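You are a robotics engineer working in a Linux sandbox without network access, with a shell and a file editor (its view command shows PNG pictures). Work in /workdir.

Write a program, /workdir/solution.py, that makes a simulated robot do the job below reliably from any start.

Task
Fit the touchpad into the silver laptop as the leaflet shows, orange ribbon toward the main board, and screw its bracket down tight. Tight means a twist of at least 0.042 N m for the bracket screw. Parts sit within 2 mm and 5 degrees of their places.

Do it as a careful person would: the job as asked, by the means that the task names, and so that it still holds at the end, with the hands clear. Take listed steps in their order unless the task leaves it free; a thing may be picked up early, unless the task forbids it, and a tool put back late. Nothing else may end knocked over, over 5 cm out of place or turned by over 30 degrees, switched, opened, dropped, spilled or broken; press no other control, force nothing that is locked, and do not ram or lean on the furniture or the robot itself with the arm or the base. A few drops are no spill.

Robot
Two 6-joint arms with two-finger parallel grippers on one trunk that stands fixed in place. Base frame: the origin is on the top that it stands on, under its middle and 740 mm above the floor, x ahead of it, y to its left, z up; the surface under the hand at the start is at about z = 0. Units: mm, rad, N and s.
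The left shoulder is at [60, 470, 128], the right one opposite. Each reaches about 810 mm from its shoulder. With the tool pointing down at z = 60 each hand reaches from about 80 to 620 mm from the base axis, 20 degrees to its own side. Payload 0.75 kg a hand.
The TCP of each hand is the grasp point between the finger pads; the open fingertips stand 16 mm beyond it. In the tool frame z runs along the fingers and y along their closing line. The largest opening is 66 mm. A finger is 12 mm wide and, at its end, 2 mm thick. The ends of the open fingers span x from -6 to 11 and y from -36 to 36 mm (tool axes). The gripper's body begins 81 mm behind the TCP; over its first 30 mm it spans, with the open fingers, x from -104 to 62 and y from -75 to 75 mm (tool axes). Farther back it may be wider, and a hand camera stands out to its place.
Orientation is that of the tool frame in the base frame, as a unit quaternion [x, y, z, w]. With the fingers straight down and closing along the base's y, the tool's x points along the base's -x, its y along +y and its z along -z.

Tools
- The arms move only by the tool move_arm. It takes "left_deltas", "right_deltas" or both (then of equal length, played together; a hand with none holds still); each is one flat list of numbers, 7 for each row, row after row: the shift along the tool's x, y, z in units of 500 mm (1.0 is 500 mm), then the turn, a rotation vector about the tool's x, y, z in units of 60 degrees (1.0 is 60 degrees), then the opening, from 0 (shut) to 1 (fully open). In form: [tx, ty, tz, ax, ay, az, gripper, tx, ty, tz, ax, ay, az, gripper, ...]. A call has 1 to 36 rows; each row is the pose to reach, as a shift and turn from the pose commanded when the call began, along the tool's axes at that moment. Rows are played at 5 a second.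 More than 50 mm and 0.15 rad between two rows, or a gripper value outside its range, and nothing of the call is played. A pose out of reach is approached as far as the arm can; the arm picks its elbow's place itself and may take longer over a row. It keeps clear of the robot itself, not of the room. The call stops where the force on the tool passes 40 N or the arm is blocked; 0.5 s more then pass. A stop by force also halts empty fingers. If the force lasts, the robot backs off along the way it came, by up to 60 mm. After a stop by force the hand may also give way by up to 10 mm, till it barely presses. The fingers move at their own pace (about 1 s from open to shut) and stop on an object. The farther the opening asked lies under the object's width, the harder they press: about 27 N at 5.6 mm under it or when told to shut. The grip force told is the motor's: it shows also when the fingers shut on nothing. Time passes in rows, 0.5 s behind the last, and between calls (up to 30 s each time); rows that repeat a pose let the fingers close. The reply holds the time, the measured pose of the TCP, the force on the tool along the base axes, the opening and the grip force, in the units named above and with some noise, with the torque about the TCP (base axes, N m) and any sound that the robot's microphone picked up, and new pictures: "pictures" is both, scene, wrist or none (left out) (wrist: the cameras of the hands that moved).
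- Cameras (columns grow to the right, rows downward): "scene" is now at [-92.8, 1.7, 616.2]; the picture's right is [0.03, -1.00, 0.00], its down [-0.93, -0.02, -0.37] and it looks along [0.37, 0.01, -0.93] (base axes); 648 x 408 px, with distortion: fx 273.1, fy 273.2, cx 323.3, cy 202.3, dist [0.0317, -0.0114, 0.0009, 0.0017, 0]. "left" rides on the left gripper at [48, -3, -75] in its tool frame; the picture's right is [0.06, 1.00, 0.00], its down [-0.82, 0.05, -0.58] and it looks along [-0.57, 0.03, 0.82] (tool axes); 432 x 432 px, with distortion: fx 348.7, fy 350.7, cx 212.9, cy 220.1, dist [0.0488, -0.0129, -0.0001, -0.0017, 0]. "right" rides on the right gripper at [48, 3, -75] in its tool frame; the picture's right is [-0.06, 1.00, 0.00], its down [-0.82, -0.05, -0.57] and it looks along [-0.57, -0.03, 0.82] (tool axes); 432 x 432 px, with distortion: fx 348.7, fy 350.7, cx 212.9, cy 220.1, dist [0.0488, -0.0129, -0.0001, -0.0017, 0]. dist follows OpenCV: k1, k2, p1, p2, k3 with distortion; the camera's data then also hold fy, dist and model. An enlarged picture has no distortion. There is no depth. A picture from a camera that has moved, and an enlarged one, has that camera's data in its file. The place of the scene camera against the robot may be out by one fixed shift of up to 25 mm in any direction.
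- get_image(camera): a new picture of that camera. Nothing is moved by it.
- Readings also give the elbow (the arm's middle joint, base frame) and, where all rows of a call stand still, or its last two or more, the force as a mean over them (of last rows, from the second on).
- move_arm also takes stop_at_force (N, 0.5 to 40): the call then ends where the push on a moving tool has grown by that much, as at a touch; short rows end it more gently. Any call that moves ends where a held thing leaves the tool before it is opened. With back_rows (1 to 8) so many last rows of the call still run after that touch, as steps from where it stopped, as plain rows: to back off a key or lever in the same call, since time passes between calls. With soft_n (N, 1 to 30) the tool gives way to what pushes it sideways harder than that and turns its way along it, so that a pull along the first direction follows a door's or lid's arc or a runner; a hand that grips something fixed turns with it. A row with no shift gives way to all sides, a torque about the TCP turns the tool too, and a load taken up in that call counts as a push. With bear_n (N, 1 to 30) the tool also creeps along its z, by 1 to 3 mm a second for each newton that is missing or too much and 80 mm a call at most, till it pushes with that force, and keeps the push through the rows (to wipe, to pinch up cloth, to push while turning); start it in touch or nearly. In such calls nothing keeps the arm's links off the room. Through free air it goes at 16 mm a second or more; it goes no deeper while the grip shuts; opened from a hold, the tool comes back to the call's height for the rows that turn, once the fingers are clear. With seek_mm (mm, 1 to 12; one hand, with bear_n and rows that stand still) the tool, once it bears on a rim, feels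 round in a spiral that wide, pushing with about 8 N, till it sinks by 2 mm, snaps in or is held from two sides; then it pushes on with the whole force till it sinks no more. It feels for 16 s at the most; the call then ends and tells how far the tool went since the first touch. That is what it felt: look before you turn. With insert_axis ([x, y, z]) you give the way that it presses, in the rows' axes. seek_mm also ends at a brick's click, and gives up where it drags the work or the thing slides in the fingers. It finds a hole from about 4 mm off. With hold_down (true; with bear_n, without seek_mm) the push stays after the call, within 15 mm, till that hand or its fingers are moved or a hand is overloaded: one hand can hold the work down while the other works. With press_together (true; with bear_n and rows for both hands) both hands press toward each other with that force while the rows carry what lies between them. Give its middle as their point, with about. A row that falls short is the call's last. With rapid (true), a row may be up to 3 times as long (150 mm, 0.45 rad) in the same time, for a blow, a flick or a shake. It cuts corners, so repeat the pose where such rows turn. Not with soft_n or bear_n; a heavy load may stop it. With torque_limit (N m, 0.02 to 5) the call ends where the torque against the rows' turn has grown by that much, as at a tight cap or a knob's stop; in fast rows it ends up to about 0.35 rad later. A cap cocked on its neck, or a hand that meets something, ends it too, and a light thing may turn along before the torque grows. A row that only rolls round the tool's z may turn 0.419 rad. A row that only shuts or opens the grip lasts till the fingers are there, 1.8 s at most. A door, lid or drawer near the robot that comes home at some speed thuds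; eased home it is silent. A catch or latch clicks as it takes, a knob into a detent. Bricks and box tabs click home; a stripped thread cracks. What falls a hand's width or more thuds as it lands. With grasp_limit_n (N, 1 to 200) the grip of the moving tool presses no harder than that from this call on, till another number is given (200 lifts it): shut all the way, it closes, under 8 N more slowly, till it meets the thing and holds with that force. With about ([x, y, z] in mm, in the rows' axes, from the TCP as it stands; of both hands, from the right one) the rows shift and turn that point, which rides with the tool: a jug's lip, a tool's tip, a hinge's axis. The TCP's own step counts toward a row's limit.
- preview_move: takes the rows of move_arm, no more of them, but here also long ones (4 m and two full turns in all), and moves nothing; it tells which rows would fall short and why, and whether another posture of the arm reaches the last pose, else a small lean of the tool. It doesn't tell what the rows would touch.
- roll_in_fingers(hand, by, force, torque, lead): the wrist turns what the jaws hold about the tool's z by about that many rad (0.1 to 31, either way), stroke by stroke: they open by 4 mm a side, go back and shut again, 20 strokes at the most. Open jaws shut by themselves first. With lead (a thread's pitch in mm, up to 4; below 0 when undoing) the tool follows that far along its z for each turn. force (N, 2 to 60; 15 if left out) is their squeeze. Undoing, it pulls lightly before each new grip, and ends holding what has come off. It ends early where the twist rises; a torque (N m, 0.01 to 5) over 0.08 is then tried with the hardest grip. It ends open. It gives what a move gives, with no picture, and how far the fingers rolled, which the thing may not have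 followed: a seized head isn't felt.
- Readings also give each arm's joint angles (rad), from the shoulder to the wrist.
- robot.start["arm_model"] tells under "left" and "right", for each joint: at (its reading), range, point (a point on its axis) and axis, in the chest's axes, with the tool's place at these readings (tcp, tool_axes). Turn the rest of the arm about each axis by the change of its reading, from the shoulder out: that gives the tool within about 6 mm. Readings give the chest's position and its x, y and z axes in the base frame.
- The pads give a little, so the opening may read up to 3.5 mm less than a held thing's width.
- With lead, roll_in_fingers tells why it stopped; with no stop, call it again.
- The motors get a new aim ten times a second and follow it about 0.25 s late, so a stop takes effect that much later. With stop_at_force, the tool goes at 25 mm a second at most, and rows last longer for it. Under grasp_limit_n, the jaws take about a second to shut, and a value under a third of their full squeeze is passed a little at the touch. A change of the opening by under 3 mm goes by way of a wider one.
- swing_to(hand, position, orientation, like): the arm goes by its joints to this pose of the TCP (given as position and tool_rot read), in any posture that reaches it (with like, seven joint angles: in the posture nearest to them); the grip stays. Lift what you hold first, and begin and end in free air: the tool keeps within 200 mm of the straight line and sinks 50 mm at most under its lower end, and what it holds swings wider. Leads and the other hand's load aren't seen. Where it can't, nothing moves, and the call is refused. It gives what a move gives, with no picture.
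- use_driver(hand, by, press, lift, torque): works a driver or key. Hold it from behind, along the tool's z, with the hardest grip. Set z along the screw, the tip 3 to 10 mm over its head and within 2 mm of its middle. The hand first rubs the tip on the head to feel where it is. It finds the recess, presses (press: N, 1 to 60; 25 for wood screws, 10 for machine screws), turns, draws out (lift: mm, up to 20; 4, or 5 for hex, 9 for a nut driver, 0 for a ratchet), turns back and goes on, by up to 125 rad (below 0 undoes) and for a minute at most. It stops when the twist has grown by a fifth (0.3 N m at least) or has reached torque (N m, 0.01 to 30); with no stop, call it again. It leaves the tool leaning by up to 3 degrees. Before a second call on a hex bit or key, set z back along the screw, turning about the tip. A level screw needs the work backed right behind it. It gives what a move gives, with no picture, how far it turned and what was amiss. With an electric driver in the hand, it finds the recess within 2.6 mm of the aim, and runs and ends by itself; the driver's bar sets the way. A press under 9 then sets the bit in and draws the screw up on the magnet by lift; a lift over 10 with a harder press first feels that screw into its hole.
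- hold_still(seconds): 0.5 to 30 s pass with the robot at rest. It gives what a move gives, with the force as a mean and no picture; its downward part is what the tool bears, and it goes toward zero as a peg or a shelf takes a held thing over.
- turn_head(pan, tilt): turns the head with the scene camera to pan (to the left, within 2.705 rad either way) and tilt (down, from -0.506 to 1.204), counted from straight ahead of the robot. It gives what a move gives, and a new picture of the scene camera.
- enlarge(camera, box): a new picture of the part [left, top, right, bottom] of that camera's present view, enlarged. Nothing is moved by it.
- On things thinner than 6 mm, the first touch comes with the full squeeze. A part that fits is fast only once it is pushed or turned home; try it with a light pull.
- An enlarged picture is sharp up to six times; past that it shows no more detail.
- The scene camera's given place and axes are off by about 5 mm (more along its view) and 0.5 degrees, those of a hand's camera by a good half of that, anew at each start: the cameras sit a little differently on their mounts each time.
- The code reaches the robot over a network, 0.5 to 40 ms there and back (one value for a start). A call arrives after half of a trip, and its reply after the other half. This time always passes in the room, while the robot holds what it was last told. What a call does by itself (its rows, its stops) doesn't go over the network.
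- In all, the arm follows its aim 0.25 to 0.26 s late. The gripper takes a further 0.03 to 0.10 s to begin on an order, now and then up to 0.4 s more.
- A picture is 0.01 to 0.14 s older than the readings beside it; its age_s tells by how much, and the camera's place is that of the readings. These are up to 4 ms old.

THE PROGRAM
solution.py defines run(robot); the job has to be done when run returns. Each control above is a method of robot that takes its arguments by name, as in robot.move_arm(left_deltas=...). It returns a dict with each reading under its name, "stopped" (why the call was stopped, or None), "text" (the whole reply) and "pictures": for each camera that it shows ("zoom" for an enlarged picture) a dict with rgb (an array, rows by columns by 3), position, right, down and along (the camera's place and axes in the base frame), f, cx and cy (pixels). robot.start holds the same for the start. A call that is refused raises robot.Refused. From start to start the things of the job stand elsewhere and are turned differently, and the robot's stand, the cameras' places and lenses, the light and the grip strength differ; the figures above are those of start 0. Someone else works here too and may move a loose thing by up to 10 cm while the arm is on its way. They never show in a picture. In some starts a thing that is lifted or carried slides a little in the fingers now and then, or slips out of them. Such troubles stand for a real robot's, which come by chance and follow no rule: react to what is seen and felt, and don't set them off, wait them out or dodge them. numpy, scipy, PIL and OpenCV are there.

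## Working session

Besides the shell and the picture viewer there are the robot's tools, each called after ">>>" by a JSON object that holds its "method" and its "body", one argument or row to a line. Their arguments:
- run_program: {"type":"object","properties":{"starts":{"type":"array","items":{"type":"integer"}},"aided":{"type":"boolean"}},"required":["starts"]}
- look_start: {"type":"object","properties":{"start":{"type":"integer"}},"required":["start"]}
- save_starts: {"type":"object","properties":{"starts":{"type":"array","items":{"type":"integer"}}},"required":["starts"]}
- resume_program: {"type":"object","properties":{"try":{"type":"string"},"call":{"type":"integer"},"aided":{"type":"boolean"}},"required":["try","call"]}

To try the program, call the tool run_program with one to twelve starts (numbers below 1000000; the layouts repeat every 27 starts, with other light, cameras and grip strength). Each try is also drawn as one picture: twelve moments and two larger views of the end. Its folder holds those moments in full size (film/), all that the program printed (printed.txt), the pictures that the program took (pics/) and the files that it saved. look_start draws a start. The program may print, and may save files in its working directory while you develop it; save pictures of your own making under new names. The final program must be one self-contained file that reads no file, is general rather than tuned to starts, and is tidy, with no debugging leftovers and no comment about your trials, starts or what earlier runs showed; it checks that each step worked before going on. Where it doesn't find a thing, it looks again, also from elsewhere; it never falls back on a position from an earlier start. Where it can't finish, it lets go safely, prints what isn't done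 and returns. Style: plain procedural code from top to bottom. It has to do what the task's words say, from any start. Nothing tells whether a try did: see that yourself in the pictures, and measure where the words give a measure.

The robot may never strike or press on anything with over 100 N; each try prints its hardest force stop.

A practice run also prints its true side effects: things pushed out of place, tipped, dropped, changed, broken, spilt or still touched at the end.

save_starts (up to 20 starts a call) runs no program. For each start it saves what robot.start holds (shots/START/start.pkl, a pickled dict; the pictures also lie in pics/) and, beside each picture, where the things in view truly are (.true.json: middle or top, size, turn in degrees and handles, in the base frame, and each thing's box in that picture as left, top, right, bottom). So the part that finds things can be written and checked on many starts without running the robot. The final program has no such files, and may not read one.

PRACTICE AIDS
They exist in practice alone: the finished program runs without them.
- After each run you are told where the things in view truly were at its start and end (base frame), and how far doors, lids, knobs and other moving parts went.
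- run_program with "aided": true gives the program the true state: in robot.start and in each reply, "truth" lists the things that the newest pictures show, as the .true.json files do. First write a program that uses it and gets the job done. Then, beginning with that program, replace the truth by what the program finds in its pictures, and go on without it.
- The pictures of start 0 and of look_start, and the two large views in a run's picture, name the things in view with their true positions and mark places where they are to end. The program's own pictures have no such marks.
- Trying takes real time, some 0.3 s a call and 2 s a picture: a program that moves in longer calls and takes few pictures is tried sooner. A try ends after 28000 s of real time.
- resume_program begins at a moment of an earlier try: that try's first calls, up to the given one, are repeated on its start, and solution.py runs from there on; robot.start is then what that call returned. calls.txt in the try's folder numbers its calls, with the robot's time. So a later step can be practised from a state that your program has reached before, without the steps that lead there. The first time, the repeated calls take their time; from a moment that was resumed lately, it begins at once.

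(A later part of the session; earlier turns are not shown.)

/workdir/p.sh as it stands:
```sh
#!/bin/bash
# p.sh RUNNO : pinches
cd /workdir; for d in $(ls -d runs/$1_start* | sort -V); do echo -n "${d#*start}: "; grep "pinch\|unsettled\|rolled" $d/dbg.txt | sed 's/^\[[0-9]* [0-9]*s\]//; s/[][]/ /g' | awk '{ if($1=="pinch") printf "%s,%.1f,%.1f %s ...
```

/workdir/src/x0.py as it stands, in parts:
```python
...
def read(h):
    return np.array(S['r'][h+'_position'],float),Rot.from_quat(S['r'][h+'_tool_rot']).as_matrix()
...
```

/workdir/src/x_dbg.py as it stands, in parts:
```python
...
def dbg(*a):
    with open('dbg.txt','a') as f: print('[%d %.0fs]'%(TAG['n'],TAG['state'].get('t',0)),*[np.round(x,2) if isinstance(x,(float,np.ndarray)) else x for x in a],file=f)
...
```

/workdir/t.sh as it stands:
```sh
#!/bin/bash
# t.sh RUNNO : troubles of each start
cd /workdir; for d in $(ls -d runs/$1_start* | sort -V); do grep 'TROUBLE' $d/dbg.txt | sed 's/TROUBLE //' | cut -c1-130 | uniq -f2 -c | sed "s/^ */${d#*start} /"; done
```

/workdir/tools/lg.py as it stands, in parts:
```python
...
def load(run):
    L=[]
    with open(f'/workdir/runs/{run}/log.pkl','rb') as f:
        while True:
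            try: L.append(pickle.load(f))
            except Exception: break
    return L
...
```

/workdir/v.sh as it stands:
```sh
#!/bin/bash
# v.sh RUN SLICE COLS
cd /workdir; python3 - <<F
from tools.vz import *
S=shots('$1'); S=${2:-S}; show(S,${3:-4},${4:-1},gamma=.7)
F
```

>>> {"method": "run_program", "body": {
  "starts": [10,12,17,29,30,31,32,33,34,35],
  "aided": true
}}

```text
start 10: the program ran to its end; ended at 443 s after 389 calls; force stops 0; side effects: none; picture: runs/062_start10/film.png
truly, at the start (base frame, mm): green touchpad middle [184.0, 296.0, 14.0], turned -89.0 degrees; touchpad bracket middle [94.0, 298.0, 16.0], turned -94.0 degrees; leaflet middle [446.0, 51.0, 133.0], turned -91.0 degrees; small screwdriver middle [206.0, -233.0, 76.0], turned -70.0 degrees; silver laptop middle [208.0, 30.0, 10.0], turned -90.0 degrees; screwdriver stand middle [205.0, -233.0, 23.0], turned -70.0 degrees; parts board middle [139.0, 297.0, 6.0], turned -92.0 degrees; mug middle [520.0, 430.0, 48.0], turned 60.0 degrees; screw rack middle [40.0, -134.0, 7.0], turned -97.0 degrees; duct tape middle [530.0, -390.0, 24.0], turned -90.0 degrees
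truly, at the end (base frame, mm): green touchpad middle [140.0, 30.0, 11.0], turned -90.0 degrees; touchpad bracket middle [139.0, 30.0, 18.0], turned -90.0 degrees; bracket screw middle [153.0, -28.0, 17.0], turned -77.0 degrees; bracket screw middle [125.0, -28.0, 17.0], turned 134.0 degrees; small screwdriver middle [206.0, -233.0, 76.0], turned -70.0 degrees; screwdriver stand middle [205.0, -233.0, 23.0], turned -70.0 degrees; parts board middle [139.0, 297.0, 6.0], turned -92.0 degrees; mug middle [520.0, 430.0, 48.0], turned 60.0 degrees; leaflet middle [446.0, 51.0, 133.0], turned -91.0 degrees; duct tape middle [530.0, -390.0, 24.0], turned -90.0 degrees; blue drive carton middle [250.0, -560.0, 9.0], turned -95.0 degrees; silver laptop middle [209.0, 30.0, 10.0], turned -90.0 degrees; screw rack middle [42.0, -130.0, 7.0], turned -97.0 degrees; green memory carton middle [110.0, -570.0, 9.0], turned -86.0 degrees
The touchpad and its bracket are in, and the four screws are tight.

start 12: the program ran to its end; ended at 396 s after 345 calls; force stops 0; side effects: none; picture: runs/062_start12/film.png
truly, at the start (base frame, mm): green touchpad middle [304.0, 349.0, 14.0], turned -111.0 degrees; touchpad bracket middle [222.0, 386.0, 16.0], turned -116.0 degrees; leaflet middle [466.0, -65.0, 133.0], turned -88.0 degrees; small screwdriver middle [213.0, -288.0, 76.0], turned -100.0 degrees; silver laptop middle [208.0, 30.0, 10.0], turned -90.0 degrees; screwdriver stand middle [212.0, -287.0, 23.0], turned -100.0 degrees; parts board middle [263.0, 368.0, 6.0], turned -114.0 degrees; screw rack middle [100.0, -294.0, 7.0], turned -113.0 degrees; mug middle [520.0, 430.0, 48.0], turned 60.0 degrees; duct tape middle [530.0, -390.0,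 24.0], turned -90.0 degrees
truly, at the end (base frame, mm): green touchpad middle [140.0, 29.0, 11.0], turned -90.0 degrees; touchpad bracket middle [140.0, 29.0, 18.0], turned -90.0 degrees; bracket screw middle [154.0, -29.0, 17.0], turned 140.0 degrees; bracket screw middle [126.0, -29.0, 17.0], turned 143.0 degrees; small screwdriver middle [213.0, -288.0, 76.0], turned -100.0 degrees; screwdriver stand middle [212.0, -287.0, 23.0], turned -100.0 degrees; parts board middle [263.0, 368.0, 6.0], turned -114.0 degrees; screw rack middle [104.0, -292.0, 7.0], turned -113.0 degrees; mug middle [520.0, 430.0, 48.0], turned 60.0 degrees; leaflet middle [466.0, -65.0, 133.0], turned -88.0 degrees; blue drive carton middle [250.0, -560.0, 9.0], turned -95.0 degrees; duct tape middle [530.0, -390.0, 24.0], turned -90.0 degrees; silver laptop middle [209.0, 30.0, 10.0], turned -90.0 degrees; green memory carton middle [110.0, -570.0, 9.0], turned -86.0 degrees
truly, parts that move: flat brown box left side turns from 90 (shut) to 0 (open) degrees: 0 at the start, 0 to 0 on the way, 0 at the end; flat brown box left front ear turns from 90 (shut) to 0 (open) degrees: -0 at the start, -0 to -0 on the way, -0 at the end; flat brown box left back ear turns from 90 (shut) to 0 (open) degrees: 0 at the start, 0 to 0 on the way, 0 at the end; flat brown box left lid wing turns from 90 (shut) to 0 (open) degrees: 0 at the start, 0 to 0 on the way, 0 at the end
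The touchpad and its bracket are in, and the four screws are tight.

start 17: the program ran to its end; ended at 467 s after 417 calls; force stops 0; side effects: none; picture: runs/062_start17/film.png
truly, at the start (base frame, mm): green touchpad middle [162.0, 310.0, 14.0], turned -83.0 degrees; touchpad bracket middle [72.0, 303.0, 16.0], turned -88.0 degrees; leaflet middle [454.0, 59.0, 133.0], turned -91.0 degrees; small screwdriver middle [317.0, -268.0, 76.0], turned -66.0 degrees; silver laptop middle [208.0, 30.0, 10.0], turned -90.0 degrees; screwdriver stand middle [316.0, -268.0, 23.0], turned -66.0 degrees; mug middle [520.0, 430.0, 48.0], turned 60.0 degrees; parts board middle [117.0, 306.0, 6.0], turned -86.0 degrees; screw rack middle [28.0, -129.0, 7.0], turned -117.0 degrees; duct tape middle [530.0, -390.0, 24.0], turned -90.0 degrees
truly, at the end (base frame, mm): green touchpad middle [140.0, 29.0, 11.0], turned -90.0 degrees; touchpad bracket middle [139.0, 30.0, 18.0], turned -90.0 degrees; bracket screw middle [153.0, -29.0, 17.0], turned -76.0 degrees; bracket screw middle [125.0, -29.0, 17.0], turned 138.0 degrees; small screwdriver middle [317.0, -268.0, 76.0], turned -66.0 degrees; screwdriver stand middle [316.0, -268.0, 23.0], turned -66.0 degrees; mug middle [520.0, 430.0, 48.0], turned 60.0 degrees; parts board middle [117.0, 306.0, 6.0], turned -86.0 degrees; leaflet middle [454.0, 59.0, 133.0], turned -91.0 degrees; duct tape middle [530.0, -390.0, 24.0], turned -90.0 degrees; blue drive carton middle [250.0, -560.0, 9.0], turned -95.0 degrees; silver laptop middle [208.0, 29.0, 10.0], turned -90.0 degrees; screw rack middle [29.0, -128.0, 7.0], turned -116.0 degrees; green memory carton middle [110.0, -570.0, 9.0],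 turned -86.0 degrees
The touchpad and its bracket are in, and the four screws are tight.

start 29: the program ran to its end; ended at 437 s after 361 calls; force stops 0; side effects: none; picture: runs/062_start29/film.png
truly, at the start (base frame, mm): green touchpad middle [273.0, 309.0, 14.0], turned -106.0 degrees; touchpad bracket middle [188.0, 338.0, 16.0], turned -111.0 degrees; small screwdriver middle [281.0, -270.0, 76.0], turned -116.0 degrees; leaflet middle [471.0, -24.0, 133.0], turned -97.0 degrees; silver laptop middle [208.0, 30.0, 10.0], turned -90.0 degrees; screwdriver stand middle [281.0, -269.0, 23.0], turned -116.0 degrees; parts board middle [231.0, 323.0, 6.0], turned -109.0 degrees; screw rack middle [44.0, -226.0, 7.0], turned -99.0 degrees; duct tape middle [530.0, -390.0, 24.0], turned -90.0 degrees; mug middle [520.0, 430.0, 48.0], turned 60.0 degrees
truly, at the end (base frame, mm): green touchpad middle [139.0, 29.0, 11.0], turned -90.0 degrees; touchpad bracket middle [139.0, 29.0, 18.0], turned -90.0 degrees; bracket screw middle [153.0, -29.0, 17.0], turned 135.0 degrees; bracket screw middle [125.0, -29.0, 17.0], turned 139.0 degrees; small screwdriver middle [281.0, -270.0, 76.0], turned -116.0 degrees; screwdriver stand middle [281.0, -269.0, 23.0], turned -116.0 degrees; parts board middle [231.0, 323.0, 6.0], turned -109.0 degrees; mug middle [520.0, 430.0, 48.0], turned 60.0 degrees; screw rack middle [44.0, -225.0, 7.0], turned -99.0 degrees; duct tape middle [530.0, -390.0, 24.0], turned -90.0 degrees; blue drive carton middle [250.0, -560.0, 9.0], turned -95.0 degrees; silver laptop middle [208.0, 30.0, 10.0], turned -90.0 degrees; leaflet middle [471.0, -24.0, 133.0], turned -97.0 degrees; green memory carton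 middle [110.0, -570.0, 9.0], turned -86.0 degrees
truly, parts that move: flat brown box left front ear turns from 90 (shut) to 0 (open) degrees: -0 at the start, -0 to -0 on the way, -0 at the end; flat brown box left side turns from 90 (shut) to 0 (open) degrees: 0 at the start, 0 to 0 on the way, 0 at the end
The touchpad and its bracket are in, and the four screws are tight.

start 30: the program ran to its end; ended at 235 s after 237 calls; force stops 0; side effects: none; picture: runs/062_start30/film.png
truly, at the start (base frame, mm): green touchpad middle [266.0, 362.0, 14.0], turned -85.0 degrees; touchpad bracket middle [176.0, 359.0, 16.0], turned -90.0 degrees; small screwdriver middle [326.0, -292.0, 76.0], turned -93.0 degrees; screwdriver stand middle [326.0, -292.0, 23.0], turned -93.0 degrees; leaflet middle [496.0, -5.0, 133.0], turned -94.0 degrees; silver laptop middle [208.0, 30.0, 10.0], turned -90.0 degrees; duct tape middle [530.0, -390.0, 24.0], turned -90.0 degrees; screw rack middle [87.0, -260.0, 7.0], turned -62.0 degrees; parts board middle [221.0, 361.0, 6.0], turned -88.0 degrees; blue drive carton middle [250.0, -560.0, 9.0], turned -95.0 degrees; mug middle [520.0, 430.0, 48.0], turned 60.0 degrees
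truly, at the end (base frame, mm): green touchpad middle [137.0, 23.0, 11.0], turned -89.0 degrees; touchpad bracket middle [137.0, 23.0, 18.0], turned -88.0 degrees; bracket screw middle [126.0, 89.0, 12.0], turned 175.0 degrees; small screwdriver middle [326.0, -292.0, 76.0], turned -93.0 degrees; screwdriver stand middle [326.0, -292.0, 23.0], turned -93.0 degrees; parts board middle [221.0, 361.0, 6.0], turned -88.0 degrees; mug middle [520.0, 430.0, 48.0], turned 60.0 degrees; screw rack middle [88.0, -258.0, 7.0], turned -63.0 degrees; duct tape middle [530.0, -390.0, 24.0], turned -90.0 degrees; leaflet middle [496.0, -5.0, 133.0], turned -94.0 degrees; blue drive carton middle [250.0, -560.0, 9.0], turned -95.0 degrees; silver laptop middle [206.0, 25.0, 10.0], turned -89.0 degrees; green memory carton middle [110.0, -570.0, 9.0], turned -86.0 degrees
Stopped, because a screw does not stand upright in its hole. Not done: check screw 1, set screw 2, check screw 2, set screw 3, check screw 3, set screw 4, check screw 4, tighten screw 1, tighten screw 2, tighten screw 3, tighten screw 4, put the screwdriver back, take the hands clear.

start 31: the program ran to its end; ended at 455 s after 387 calls; force stops 0; side effects: none; picture: runs/062_start31/film.png
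truly, at the start (base frame, mm): green touchpad middle [283.0, 310.0, 14.0], turned -96.0 degrees; touchpad bracket middle [194.0, 324.0, 16.0], turned -101.0 degrees; small screwdriver middle [214.0, -189.0, 76.0], turned -78.0 degrees; screwdriver stand middle [213.0, -188.0, 23.0], turned -78.0 degrees; silver laptop middle [208.0, 30.0, 10.0], turned -90.0 degrees; leaflet middle [457.0, -34.0, 133.0], turned -91.0 degrees; duct tape middle [530.0, -390.0, 24.0], turned -90.0 degrees; screw rack middle [101.0, -243.0, 7.0], turned -65.0 degrees; parts board middle [238.0, 317.0, 6.0], turned -99.0 degrees; blue drive carton middle [250.0, -560.0, 9.0], turned -95.0 degrees
truly, at the end (base frame, mm): green touchpad middle [139.0, 30.0, 11.0], turned -90.0 degrees; touchpad bracket middle [139.0, 29.0, 18.0], turned -90.0 degrees; bracket screw middle [153.0, -29.0, 17.0], turned -169.0 degrees; bracket screw middle [125.0, -29.0, 17.0], turned -155.0 degrees; small screwdriver middle [214.0, -189.0, 76.0], turned -78.0 degrees; parts board middle [238.0, 317.0, 6.0], turned -99.0 degrees; screwdriver stand middle [213.0, -188.0, 23.0], turned -78.0 degrees; screw rack middle [102.0, -243.0, 7.0], turned -65.0 degrees; mug middle [520.0, 430.0, 48.0], turned 60.0 degrees; duct tape middle [530.0, -390.0, 24.0], turned -90.0 degrees; leaflet middle [457.0, -34.0, 133.0], turned -91.0 degrees; blue drive carton middle [250.0, -560.0, 9.0], turned -95.0 degrees; silver laptop middle [208.0, 30.0, 10.0], turned -90.0 degrees; green memory carton middle [110.0, -570.0, 9.0], turned -86.0 degrees
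truly, parts that move: flat brown box left side turns from 90 (shut) to 0 (open) degrees: 0 at the start, 0 to 0 on the way, 0 at the end; flat brown box left front ear turns from 90 (shut) to 0 (open) degrees: -0 at the start, -0 to -0 on the way, -0 at the end; flat brown box left back ear turns from 90 (shut) to 0 (open) degrees: 0 at the start, 0 to 0 on the way, 0 at the end
The touchpad and its bracket are in, and the four screws are tight.

start 32: the program ran to its end; ended at 420 s after 366 calls; force stops 0; side effects: none; picture: runs/062_start32/film.png
truly, at the start (base frame, mm): green touchpad middle [308.0, 350.0, 14.0], turned -82.0 degrees; touchpad bracket middle [219.0, 341.0, 16.0], turned -87.0 degrees; leaflet middle [458.0, 21.0, 133.0], turned -94.0 degrees; small screwdriver middle [234.0, -257.0, 76.0], turned -95.0 degrees; silver laptop middle [208.0, 30.0, 10.0], turned -90.0 degrees; screwdriver stand middle [233.0, -257.0, 23.0], turned -95.0 degrees; parts board middle [263.0, 345.0, 6.0], turned -85.0 degrees; screw rack middle [56.0, -257.0, 7.0], turned -85.0 degrees; mug middle [520.0, 430.0, 48.0], turned 60.0 degrees; duct tape middle [530.0, -390.0, 24.0], turned -90.0 degrees
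truly, at the end (base frame, mm): green touchpad middle [139.0, 29.0, 11.0], turned -90.0 degrees; touchpad bracket middle [139.0, 29.0, 18.0], turned -90.0 degrees; bracket screw middle [153.0, -29.0, 17.0], turned 170.0 degrees; bracket screw middle [125.0, -29.0, 17.0], turned 180.0 degrees; small screwdriver middle [234.0, -257.0, 76.0], turned -95.0 degrees; screwdriver stand middle [233.0, -257.0, 23.0], turned -95.0 degrees; parts board middle [263.0, 345.0, 6.0], turned -85.0 degrees; mug middle [520.0, 430.0, 48.0], turned 60.0 degrees; duct tape middle [530.0, -390.0, 24.0], turned -90.0 degrees; screw rack middle [57.0, -258.0, 7.0], turned -85.0 degrees; leaflet middle [458.0, 21.0, 133.0], turned -94.0 degrees; blue drive carton middle [250.0, -560.0, 9.0], turned -95.0 degrees; silver laptop middle [208.0, 29.0, 10.0], turned -90.0 degrees; green memory carton middle [110.0, -570.0, 9.0], turned -86.0 degrees
truly, parts that move: flat brown box left front ear turns from 90 (shut) to 0 (open) degrees: -0 at the start, -0 to -0 on the way, -0 at the end; flat brown box left side turns from 90 (shut) to 0 (open) degrees: 0 at the start, 0 to 0 on the way, 0 at the end; flat brown box left back ear turns from 90 (shut) to 0 (open) degrees: 0 at the start, 0 to 0 on the way, 0 at the end
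The touchpad and its bracket are in, and the four screws are tight.

start 33: the program ran to its end; ended at 452 s after 398 calls; force stops 0; side effects: none; picture: runs/062_start33/film.png
truly, at the start (base frame, mm): green touchpad middle [129.0, 315.0, 14.0], turned -88.0 degrees; touchpad bracket middle [39.0, 317.0, 16.0], turned -93.0 degrees; small screwdriver middle [231.0, -271.0, 76.0], turned -111.0 degrees; leaflet middle [479.0, -70.0, 133.0], turned -91.0 degrees; silver laptop middle [208.0, 30.0, 10.0], turned -90.0 degrees; screwdriver stand middle [231.0, -270.0, 23.0], turned -111.0 degrees; screw rack middle [39.0, -210.0, 7.0], turned -94.0 degrees; duct tape middle [530.0, -390.0, 24.0], turned -90.0 degrees; parts board middle [84.0, 316.0, 6.0], turned -91.0 degrees; mug middle [520.0, 430.0, 48.0], turned 60.0 degrees
truly, at the end (base frame, mm): green touchpad middle [139.0, 28.0, 11.0], turned -90.0 degrees; touchpad bracket middle [139.0, 28.0, 18.0], turned -90.0 degrees; bracket screw middle [153.0, -30.0, 17.0], turned 133.0 degrees; bracket screw middle [125.0, -30.0, 17.0], turned 139.0 degrees; small screwdriver middle [231.0, -271.0, 76.0], turned -111.0 degrees; screwdriver stand middle [231.0, -270.0, 23.0], turned -111.0 degrees; parts board middle [84.0, 316.0, 6.0], turned -91.0 degrees; leaflet middle [479.0, -70.0, 133.0], turned -91.0 degrees; mug middle [520.0, 430.0, 48.0], turned 60.0 degrees; duct tape middle [530.0, -390.0, 24.0], turned -90.0 degrees; screw rack middle [39.0, -209.0, 7.0], turned -94.0 degrees; blue drive carton middle [250.0, -560.0, 9.0], turned -95.0 degrees; silver laptop middle [208.0, 29.0, 10.0], turned -90.0 degrees; green memory carton middle [110.0, -570.0, 9.0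], turned -86.0 degrees
The touchpad and its bracket are in, and the four screws are tight.

start 34: the program ran to its end; ended at 448 s after 379 calls; force stops 0; side effects: none; picture: runs/062_start34/film.png
truly, at the start (base frame, mm): green touchpad middle [253.0, 315.0, 14.0], turned -90.0 degrees; touchpad bracket middle [163.0, 320.0, 16.0], turned -95.0 degrees; leaflet middle [473.0, 48.0, 133.0], turned -89.0 degrees; small screwdriver middle [188.0, -292.0, 76.0], turned -87.0 degrees; silver laptop middle [208.0, 30.0, 10.0], turned -90.0 degrees; screwdriver stand middle [188.0, -291.0, 23.0], turned -87.0 degrees; parts board middle [208.0, 317.0, 6.0], turned -93.0 degrees; duct tape middle [530.0, -390.0, 24.0], turned -90.0 degrees; screw rack middle [14.0, -232.0, 7.0], turned -89.0 degrees; mug middle [520.0, 430.0, 48.0], turned 60.0 degrees
truly, at the end (base frame, mm): green touchpad middle [138.0, 27.0, 11.0], turned -90.0 degrees; touchpad bracket middle [138.0, 27.0, 18.0], turned -90.0 degrees; bracket screw middle [153.0, -31.0, 17.0], turned 134.0 degrees; bracket screw middle [125.0, -31.0, 17.0], turned 134.0 degrees; small screwdriver middle [188.0, -292.0, 76.0], turned -87.0 degrees; screwdriver stand middle [188.0, -291.0, 23.0], turned -87.0 degrees; parts board middle [208.0, 317.0, 6.0], turned -93.0 degrees; mug middle [520.0, 430.0, 48.0], turned 60.0 degrees; duct tape middle [530.0, -390.0, 24.0], turned -90.0 degrees; leaflet middle [473.0, 48.0, 133.0], turned -89.0 degrees; blue drive carton middle [250.0, -560.0, 9.0], turned -95.0 degrees; screw rack middle [15.0, -229.0, 7.0], turned -89.0 degrees; silver laptop middle [208.0, 28.0, 10.0], turned -90.0 degrees; green memory carton middle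 [110.0, -570.0, 9.0], turned -86.0 degrees
truly, parts that move: flat brown box left front ear turns from 90 (shut) to 0 (open) degrees: -0 at the start, -0 to -0 on the way, -0 at the end; flat brown box left side turns from 90 (shut) to 0 (open) degrees: 0 at the start, 0 to 0 on the way, 0 at the end
The touchpad and its bracket are in, and the four screws are tight.

start 35: the program ran to its end; ended at 656 s after 470 calls; force stops 0; side effects: none; picture: runs/062_start35/film.png
truly, at the start (base frame, mm): green touchpad middle [266.0, 309.0, 14.0], turned -95.0 degrees; touchpad bracket middle [177.0, 321.0, 16.0], turned -100.0 degrees; small screwdriver middle [308.0, -276.0, 76.0], turned -83.0 degrees; leaflet middle [491.0, -6.0, 133.0], turned -96.0 degrees; silver laptop middle [208.0, 30.0, 10.0], turned -90.0 degrees; screwdriver stand middle [307.0, -276.0, 23.0], turned -83.0 degrees; screw rack middle [146.0, -264.0, 7.0], turned -51.0 degrees; parts board middle [222.0, 315.0, 6.0], turned -98.0 degrees; duct tape middle [530.0, -390.0, 24.0], turned -90.0 degrees; mug middle [520.0, 430.0, 48.0], turned 60.0 degrees
truly, at the end (base frame, mm): green touchpad middle [139.0, 30.0, 11.0], turned -90.0 degrees; touchpad bracket middle [139.0, 30.0, 18.0], turned -90.0 degrees; bracket screw middle [125.0, 88.0, 17.0], turned -138.0 degrees; bracket screw middle [153.0, 88.0, 17.0], turned -135.0 degrees; small screwdriver middle [308.0, -276.0, 76.0], turned -83.0 degrees; screwdriver stand middle [307.0, -276.0, 23.0], turned -83.0 degrees; parts board middle [222.0, 315.0, 6.0], turned -98.0 degrees; screw rack middle [147.0, -263.0, 7.0], turned -51.0 degrees; mug middle [520.0, 430.0, 48.0], turned 60.0 degrees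; duct tape middle [530.0, -390.0, 24.0], turned -90.0 degrees; blue drive carton middle [250.0, -560.0, 9.0], turned -95.0 degrees; silver laptop middle [208.0, 30.0, 10.0], turned -90.0 degrees; leaflet middle [491.0, -6.0, 133.0], turned -96.0 degrees; green memory carton middle [110.0, -570.0, 9.0], turned -86.0 degrees
truly, parts that move: flat brown box left side turns from 90 (shut) to 0 (open) degrees: 0 at the start, 0 to 0 on the way, 0 at the end; flat brown box left back ear turns from 90 (shut) to 0 (open) degrees: 0 at the start, 0 to 0 on the way, 0 at the end; flat brown box left lid wing turns from 90 (shut) to 0 (open) degrees: 0 at the start, 0 to 0 on the way, 0 at the end
Stopped, because no screw is left in the rack. Not done: set screw 4, check screw 4, tighten screw 1, tighten screw 2, tighten screw 3, tighten screw 4, put the screwdriver back, take the hands clear.
```

```bash
cd /workdir; ./t.sh 062; ./p.sh 062; echo; sed -n '/set screw 1/,/check screw 1/p' runs/062_start30/dbg.txt | cut -c1-150 | tail -32
```

```text
30 5 [223 222s] check_screw a screw does not stand upright in its hole
33 1 [54 44s] fit_part the touchpad slipped out of the fingers
34 1 [221 218s] check_screw the hand's camera did not see what it expected at the bracket
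35 1 [217 241s] set_screw the screw did not go into its hole
35 1 [228 257s] set_screw the screw did not go down to its thread
35 1 [269 345s] set_screw the screw did not go into its hole
35 1 [301 411s] set_screw the screw slipped out of the fingers
35 5 [463 646s] set_screw no screw is left in the rack
10: 5.7,0.1,-0.5 t1 (-1.5 t0) | 5.5,0.2,-0.2 t2 (-0.6 t0) | 5.7,-0.1,-0.1 t0 (-1.3 t0) | 5.7,-0.0,-0.2 t1 (-1.3 t0) | 
12: 5.8,0.3,-0.3 t3 (-1.0 t0) | 5.8,-0.2,-0.4 t1 (-1.4 t0) | 5.8,0.0,0.2 t0 (-1.6 t0) | 5.8,-0.1,-0.2 t1 (-1.0 t0) | 
17: 5.7,-0.0,0.3 t0 (-1.2 t0) | 5.9,0.1,-0.1 t0 (-1.3 t0) | 5.9,0.3,-0.2 t2 (-1.7 t0) | 5.9,-0.4,0.4 t3 (-1.3 t0) | 
29: 5.9,-0.1,-0.5 t0 (-1.7 t0) | 5.9,-0.2,0.4 t1 (-0.8 t0) | 6.0,0.2,0.0 t1 (-1.3 t0) | 6.0,-0.1,-0.2 t0 (-1.2 t0) | 
30: 5.6,-0.2,-0.2 t0 (-1.4 t1) | 
31: 5.6,-0.1,0.0 t1 (-0.9 t0) | 5.6,-0.0,-0.0 t0 (-0.7 t0) | 5.6,0.3,-0.3 t1 (-1.1 t0) | u5.6,-0.5,0.2 t5 (-1.5 t0) | 
32: 5.8,0.3,-0.1 t0 (-1.4 t0) | 5.8,0.3,-0.0 t0 (-1.4 t0) | 5.8,0.2,-0.2 t0 (-1.0 t0) | 5.8,-0.3,0.1 t4 (-0.8 t0) | 
33: 5.8,0.3,-0.3 t0 (-1.2 t0) | 5.8,0.1,0.1 t0 (-0.9 t0) | 5.8,0.1,0.1 t1 (-1.2 t0) | 5.8,-0.4,-0.1 t1 (-1.2 t0) | 
34: u5.6,0.6,-0.2 t3 (-0.1 t0) | 5.6,0.3,-0.2 t1 (-1.2 t0) | 5.6,-0.2,0.2 t0 (-1.1 t0) | 5.6,0.3,0.0 t0 (-1.1 t0) | 
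35: 5.9,0.3,-0.2 t26 5.6,0.1,-0.2 t0 (-1.3 t0) | 5.6,-0.2,-0.2 t2 (-1.3 t0) | 5.9,0.1,-0.4 t0 (-1.5 t0) | 

[147 124s] locate screw rack 0.22 1.0 [-0.17  0.51 -0.54  0.18  0.31  0.2 ] @ [  76.87 -276.36    8.15]
[147 124s] locate screw's head 0.7 1.0 [ 0.03 -0.04  0.   -0.    0.    0.  ] @ [  54.81 -233.52   17.29]
[148 126s] tap -4 [ 0.58 -0.11  2.27] 4.5 0.09
[149 128s] tap -4 [0.17 0.68 4.03] 3.5 0.32
[150 131s] tap 1.0 [ 0.87  1.37 -0.03] 9.4 0.17
[151 133s] tap 1.63 [-0.05 -0.05 -0.21] 13.3 0.42
[152 135s] tap -1.5 [-1.1  -1.25  1.71] 2.2 0.47
[177 153s] locate screw 0.84 1.0 [ 0.58  1.51 -0.02 -0.    0.   -0.  ] @ [  55.41 -231.87   16.95]
[190 162s] locate screw 0.84 1.0 [ 0.01 -0.1  -0.01 -0.    0.   -0.  ] @ [  55.42 -231.97   16.94]
[191 163s] pinch 5.6 [-0.32 -0.23 -0.21]  t0 [66, -216, 15] y-63 t0
[193 165s] DETOUR 0 [  55.19 -227.39   26.35] [112.3   61.31  33.94]
[201 176s] locate screw 1.0 0.65 [-0.23 -0.48 -0.    0.    0.    0.  ] @ [110.86  62.77  35.29]
[201 176s] held [ 1.76  0.   -2.85] [120, 81, 32] y91 t0
[201 176s] locate hole 0.73 0.96 [-0.81 -1.   -0.01  0.   -0.   -0.  ] @ [115.98  69.65  14.59]
[202 179s] tap -4 [-1.09  0.14  3.34] -0.3 0.69
[203 181s] tap 1.0 [-0.09  0.21 -0.61] -1.0 0.17
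[204 184s] tap 2.21 [-0.32 -0.28 -0.34] -1.0 0.11
[205 186s] tap 1.94 [ 0.07  1.82 -0.44] 0.7 0.12
[206 188s] tap 1.9 [-0.14 -1.39 -0.22] -0.5 0.49
[207 191s] tap 1.9 [-1.06  0.95 -0.09] -0.4 0.18
[208 193s] tap 1.9 [-0.76 -1.08 -0.16] 0.0 0.23
[209 195s] tap 1.9 [-0.23  1.27 -0.17] 0.6 0.29
[210 198s] tap 1.9 [ 1.24 -0.03 -0.08] -0.9 0.3
[211 200s] tap 1.9 [-0.45  0.23 -0.16] 0.8 0.23
[212 202s] tap 1.9 [ 0.71  1.74 -0.8 ] -0.4 0.4
[212 202s] sunk [ 0.46  2.67 -0.8 ] [126, 91, 19] y92 t1
[213 204s] pressed [ 0.56  3.05 -1.89] -0.45 [126, 92, 17] y92 t1
[215 204s] locate screw 1.0 0.49 [ 0.4   0.84  0.    0.   -0.    0.  ] @ [116.78  73.28  20.16]
[215 204s] locate screw 0.84 0.49 [ 0.4   0.84  0.    0.   -0.    0.  ] @ [116.78  73.28  20.16]
[215 204s] held [ 1.76  0.   -2.85] [126, 91, 17] y92 t1
[216 212s] rolled [ 4.33 -2.78 -1.37] 5.6 [128, 88, 16] y-175 t1
[219 215s] STEP check screw 1 304
```

```bash
cd /workdir; grep "PLACED\|lower\|fingers\|after" runs/062_start30/dbg.txt | cut -c1-220; ./v.sh 062_start30 '[s for s in S if 200<s["n"]<224][:6]' 3 1; echo; sed -n '/set screw 1/,/TROUBLE/p' runs/062_start35/dbg.txt | cut -c1-150 | head -24
```

```text
[28 21s]    after [-0.02 -0.08 -0.13  2.11 -0.01  1.85 -0.03 -0.01] [ -4.83 -13.43   0.27]
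[33 25s] fingers 0.78 0.99 [-0.61  1.    0.16 -0.11  0.23  0.12]
[35 26s]    after [ 0.08  0.03 -0.08  2.03  0.11  1.79 -0.07  0.  ] [ -4.12 -14.74   0.48]
[38 28s]    after [-0.3  -0.05  0.    1.99  0.18  1.45 -0.15  0.01] [ -6.33 -15.9    0.09]
[66 54s] lower 3 [ 0.55  0.38  3.31  0.07  0.03 -0.12] [ 0.2 -1.4  1.8]
[67 55s] lower 0 [ 0.18 -0.12  0.35  0.04  0.04  0.15] [ 0.1 -1.1  6.7]
[68 56s] lower -0.7 [ 0.18 -0.12  0.35  0.04  0.04  0.15] [0.6 2.4 6.2]
[73 60s] PLACED touchpad [-0.1  -0.19  0.04  0.3   0.02  0.1 ] touchpad:[139, 30, 11] y-90 t0 laptop:[208, 30, 10] y-90 t0
[104 86s] lower 3 [-0.29  0.33  2.91  0.12 -0.13  0.16] [ 0.2 -3.1  2.4]
[105 87s] lower 0 [-0.27  0.19  0.87 -0.14  0.26  0.08] [-0.3 -1.2  5.4]
[106 88s] lower -0.7 [ 0.02 -0.83  1.    0.08  0.15  0.22] [-3.8 16.1  1.1]
[111 93s] PLACED bracket [ 0.66 -0.25 -0.02  0.1  -0.05  0.08] bracket:[139, 30, 18] y-90 t0 laptop:[208, 30, 10] y-90 t0
[128 109s]    after [ 0.49  0.25  0.18 -3.01 -0.43 -3.04  0.12  0.02] [-11.66 -11.16  -0.69]
[133 113s] fingers 0.71 0.92 [ 3.26 -0.34 -2.07  0.    0.21  0.22]
[135 114s]    after [ 0.17  0.23  0.29 -3.61 -0.64 -3.02  0.13  0.03] [-15.83 -13.61   0.66]
[138 116s]    after [ 0.77  0.37  0.16 -3.56 -0.39 -2.46 -0.17  0.01] [-11.77 -14.82  -0.76]

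[135 112s] STEP set screw 1 160
[136 112s] grasp screw rack [ 121.15 -228.81   14.75] 0.08 0.0
[140 116s] locate screw rack 0.48 0.96 [ 1.54  1.8  -0.02  0.09  0.02  0.35] @ [ 152.49 -266.57    8.98]
[143 118s] locate screw rack 0.22 1.0 [-0.18 -0.01 -0.88  0.08  0.17  0.15] @ [ 152.31 -266.58    8.1 ]
[143 118s] locate screw's head 0.74 1.0 [ 0.01 -0.08 -0.   -0.   -0.   -0.  ] @ [ 121.73 -229.33   17.12]
[144 121s] tap -4 [-0.82  0.61  4.48] 2.8 0.26
[145 123s] tap 1.0 [ 0.45 -0.57 -0.35] 10.4 0.27
[146 126s] tap 1.95 [ 0.38 -0.04 -0.3 ] 13.2 0.19
[147 128s] tap 1.9 [ 0.25 -0.04 -0.37] 16.8 0.24
[148 130s] tap -1.5 [ 0.3  -0.62  1.13] 3.2 0.21
[153 133s] locate screw 0.77 0.66 [-3.24  0.7  -0.02  0.   -0.   -0.  ] @ [ 118.54 -228.43   16.66]
[157 136s] locate screw 0.8 0.64 [-0.1   0.1  -0.02  0.    0.   -0.  ] @ [ 118.44 -228.34   16.64]
[164 140s] locate screw 0.8 0.62 [ 0.92  0.21 -0.    0.   -0.   -0.  ] @ [ 119.36 -228.12   16.64]
[170 144s] locate screw 0.79 0.56 [-0.39 -0.16 -0.01  0.   -0.    0.  ] @ [ 118.97 -228.28   16.63]
[171 145s] pinch 5.9 [-0.24  0.33 -0.19] t27 [115, -226, 14] y-58 t26
[173 146s] DETOUR 0 [ 118.75 -226.32   25.24] [123.82  75.91  33.95]
[182 159s] locate screw 1.0 0.65 [ 0.14  0.28 -0.   -0.   -0.    0.  ] @ [125.12  78.16  35.81]
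[182 159s] held [ 2.57  0.   -2.85] [122, 83, 33] y108 t26
[182 159s] locate hole 0.77 1.0 [-1.4  -1.01 -0.01  0.   -0.    0.  ] @ [126.99  84.04  14.59]
[183 162s] tap -4 [0.22 0.36 3.8 ] -0.8 0.61
[184 164s] tap 1.0 [-0.21  0.06 -0.7 ] 0.1 0.37
[185 166s] tap 2.3 [ 0.24  0.12 -0.7 ] 1.6 0.16
[186 169s] tap 2.3 [ 0.43  0.26 -0.7 ] 0.5 0.23
[187 171s] tap 1.9 [0.84 0.03 0.16] 1.2 0.21
```

View /tmp/a.png

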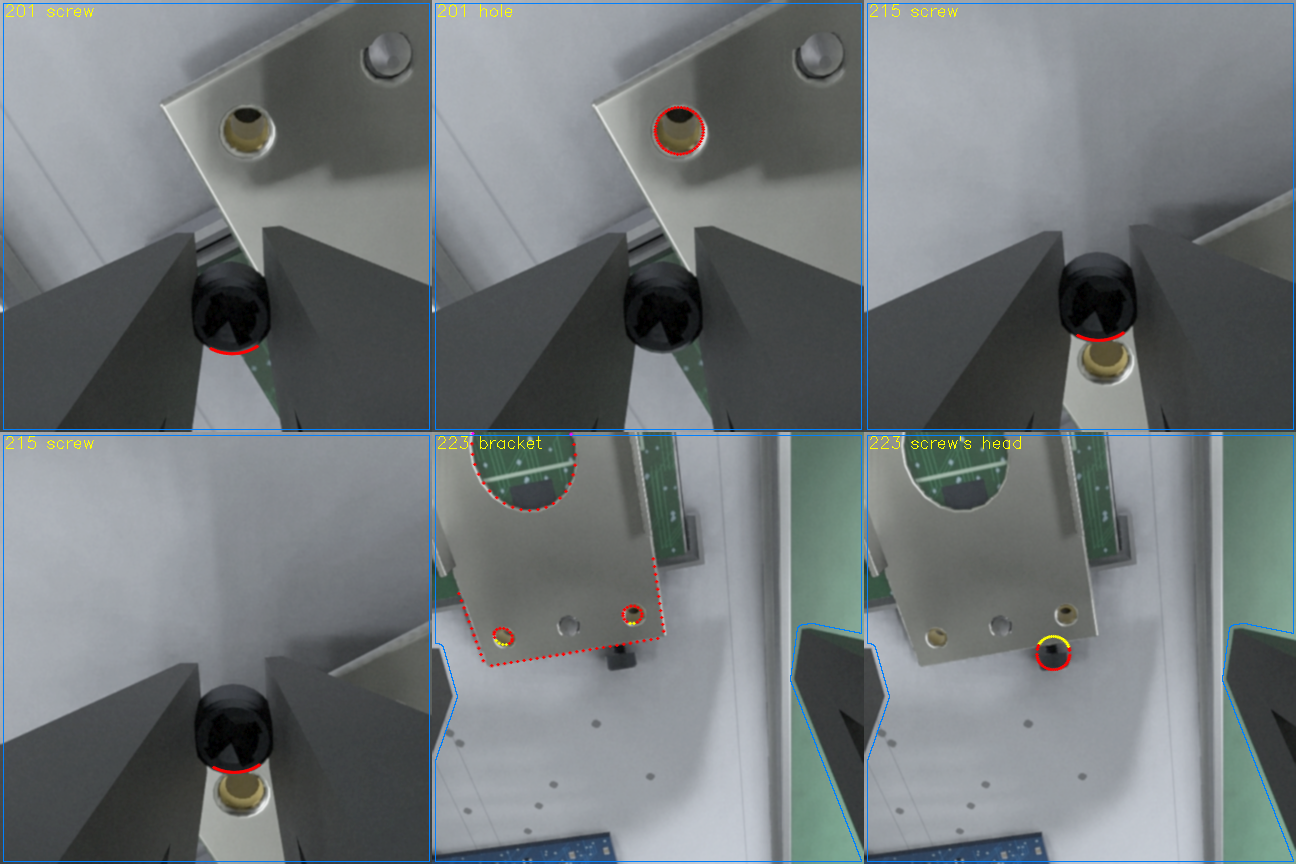

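```bash
cd /workdir; python3 - <<'E'
from tools.vz import *
def tt(run,a,b,names,near=None):
    L=load(run)
    for l in L[a:b]:
        if 'truth' not in l: continue
        s=' | '.join('%s %s y%d t%d'%(t['name'].split()[-1],[round(v) for v in t['centre']],t['yaw'],t['tilt']) for t in l['truth'] if any(t['name'].endswith(n) for n in names) and (near is None or np.hypot(*(np.array(t['centre'][:2])-near))<55))
        print(l['n'],l['what'][:5],s)
tt('062_start30',201,214,['bracket'])
tt('062_start35',143,153,['screw','rack'],(100,-215))
E
./v.sh 062_start35 '[s for s in S if 142<s["n"]<183][1:7]' 3 1
```

```text
201 zoom  bracket [139, 30, 18] y-90 t0
202 move_ bracket [139, 30, 18] y-90 t0
203 move_ bracket [139, 30, 18] y-90 t0
204 move_ bracket [139, 30, 18] y-90 t0
205 move_ bracket [139, 30, 18] y-90 t0
206 move_ bracket [139, 29, 18] y-90 t0
207 move_ bracket [137, 26, 18] y-89 t0
208 move_ bracket [137, 26, 18] y-89 t0
209 move_ bracket [137, 26, 18] y-89 t0
210 move_ bracket [137, 26, 18] y-89 t0
211 move_ bracket [137, 26, 18] y-89 t0
212 move_ bracket [137, 26, 18] y-89 t0
213 move_ bracket [137, 26, 18] y-89 t0
143 zoom  screw [116, -226, 14] y-51 t0 | screw [136, -251, 14] y-51 t0
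144 move_ screw [116, -226, 14] y-51 t0 | screw [136, -251, 14] y-51 t0
145 move_ screw [116, -226, 14] y-51 t0 | screw [136, -251, 14] y-51 t0
146 move_ screw [116, -226, 14] y-51 t0 | screw [136, -251, 14] y-51 t0
147 move_ screw [116, -226, 14] y-51 t0 | screw [136, -251, 14] y-51 t0
148 move_ screw [114, -226, 15] y-61 t37 | screw [135, -251, 14] y-51 t0
149 move_ screw [114, -226, 15] y-61 t37 | screw [135, -251, 14] y-51 t0
150 move_ screw [114, -226, 15] y-61 t37 | screw [135, -251, 14] y-51 t0
151 move_ screw [114, -226, 15] y-61 t37 | screw [135, -251, 14] y-51 t0
152 move_ screw [114, -226, 15] y-61 t37 | screw [135, -251, 14] y-51 t0
```

View /tmp/a.png

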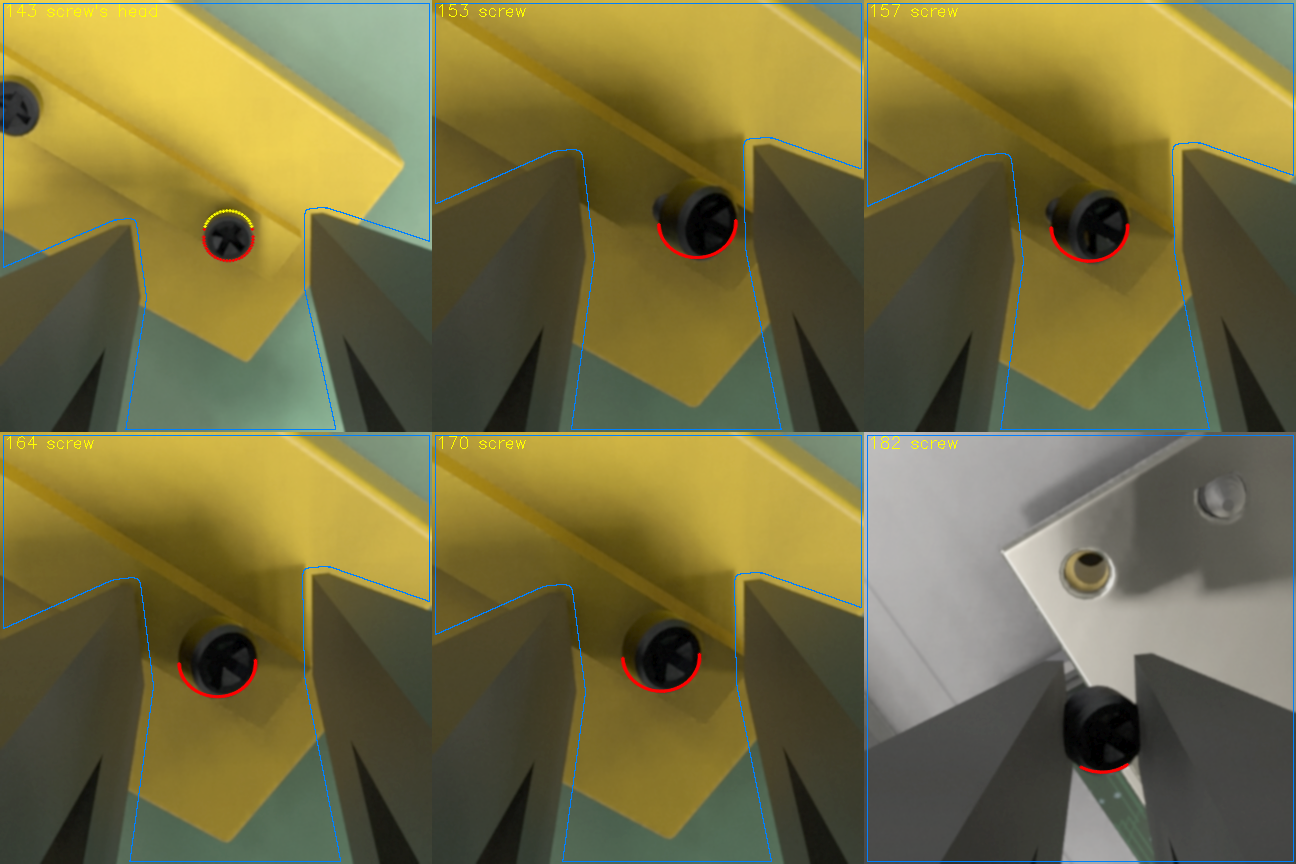

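```bash
cd /workdir; sed -n '/locate hole/,/STARTED/p' runs/062_start34/dbg.txt | cut -c1-150 | sed '/STARTED/q'; ./v.sh 062_start34 '[s for s in S if 210<s["n"]<240 and "tile" not in s["name"]][:4]' 4 .8; python3 - <<'E'
import glob,re
from collections import Counter
C=Counter()
for f in glob.glob('/workdir/runs/06[12]_start*/dbg.txt'):
    t=open(f).read()
    for m in re.finditer(r'STEP set screw (\d)(.*?)sunk',t,re.S):
        C[(m.group(1) in '13', len(re.findall(r'tap 1\.9 ',m.group(2).split('locate hole')[-1])))]+=1
print(sorted(C.items()))
E
```

```text
[195 173s] locate hole 0.77 0.92 [-0.93 -1.02  0.01  0.    0.    0.  ] @ [138.12  78.28  14.61]
[196 176s] tap -4 [-0.16  0.64  4.73] 0.2 0.64
[197 178s] tap -4 [-0.27 -0.22  4.26] -0.7 0.44
[198 180s] tap 1.0 [0.78 1.04 1.87] 2.2 0.35
[199 182s] tap -0.27 [0.36 0.44 1.88] 1.6 0.27
[200 185s] tap 1.9 [-0.99 -1.44  0.1 ] -0.5 0.45
[201 187s] tap 1.9 [ 0.05 -0.85 -1.81] 0.6 0.42
[201 187s] sunk [ 0.05 -0.85 -1.81] [125, 87, 17] y33 t0
[202 188s] pressed [ 0.14 -0.89 -1.82] 1.89 [125, 87, 17] y33 t0
[204 189s] locate screw 1.0 1.0 [ 0.15  0.28 -0.    0.    0.   -0.  ] @ [138.72  78.3   22.87]
[204 189s] held [ 3.62  0.01 -2.86] [125, 87, 17] y33 t0
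[205 197s] rolled [-0.27  0.37 -0.15] 5.3 [125, 88, 17] y123 t0
[208 200s] STEP check screw 1 281
[211 206s] locate bracket 0.24 0.59 [-0.34 -0.74  0.32  0.26 -0.18 -0.33] @ [152.88  20.59  14.92]
[212 208s] STOP ['right hand out of reach, approached as far as the arm can: row 6 (row 6: the arm is stretched; short by 11.0 mm and 0.0 rad)'] [136.
[220 218s] tile bracket [90.  0.] 0.52 [156.  22.] -90.01
[221 218s] locate bracket 0.61 0.87 [-3.13 -1.59  8.77 -0.19 -0.43  0.12] @ [152.87  20.41  23.37]
[221 218s] TROUBLE check_screw the hand's camera did not see what it expected at the bracket
[227 226s] locate bracket 0.23 0.84 [ 0.08  0.09  0.38  0.23 -0.23  0.68] @ [152.95  20.51  14.98]
[227 226s] locate screw's head 0.73 1.0 [ 0.15  0.68 -0.   -0.    0.   -0.  ] @ [138.24  78.98  20.3 ]
[227 226s] STARTED [0.15 0.68] [125, 87, 17] y123 t0
[((False, 1), 29), ((False, 2), 4), ((True, 1), 32), ((True, 2), 3), ((True, 3), 1), ((True, 7), 1)]
```

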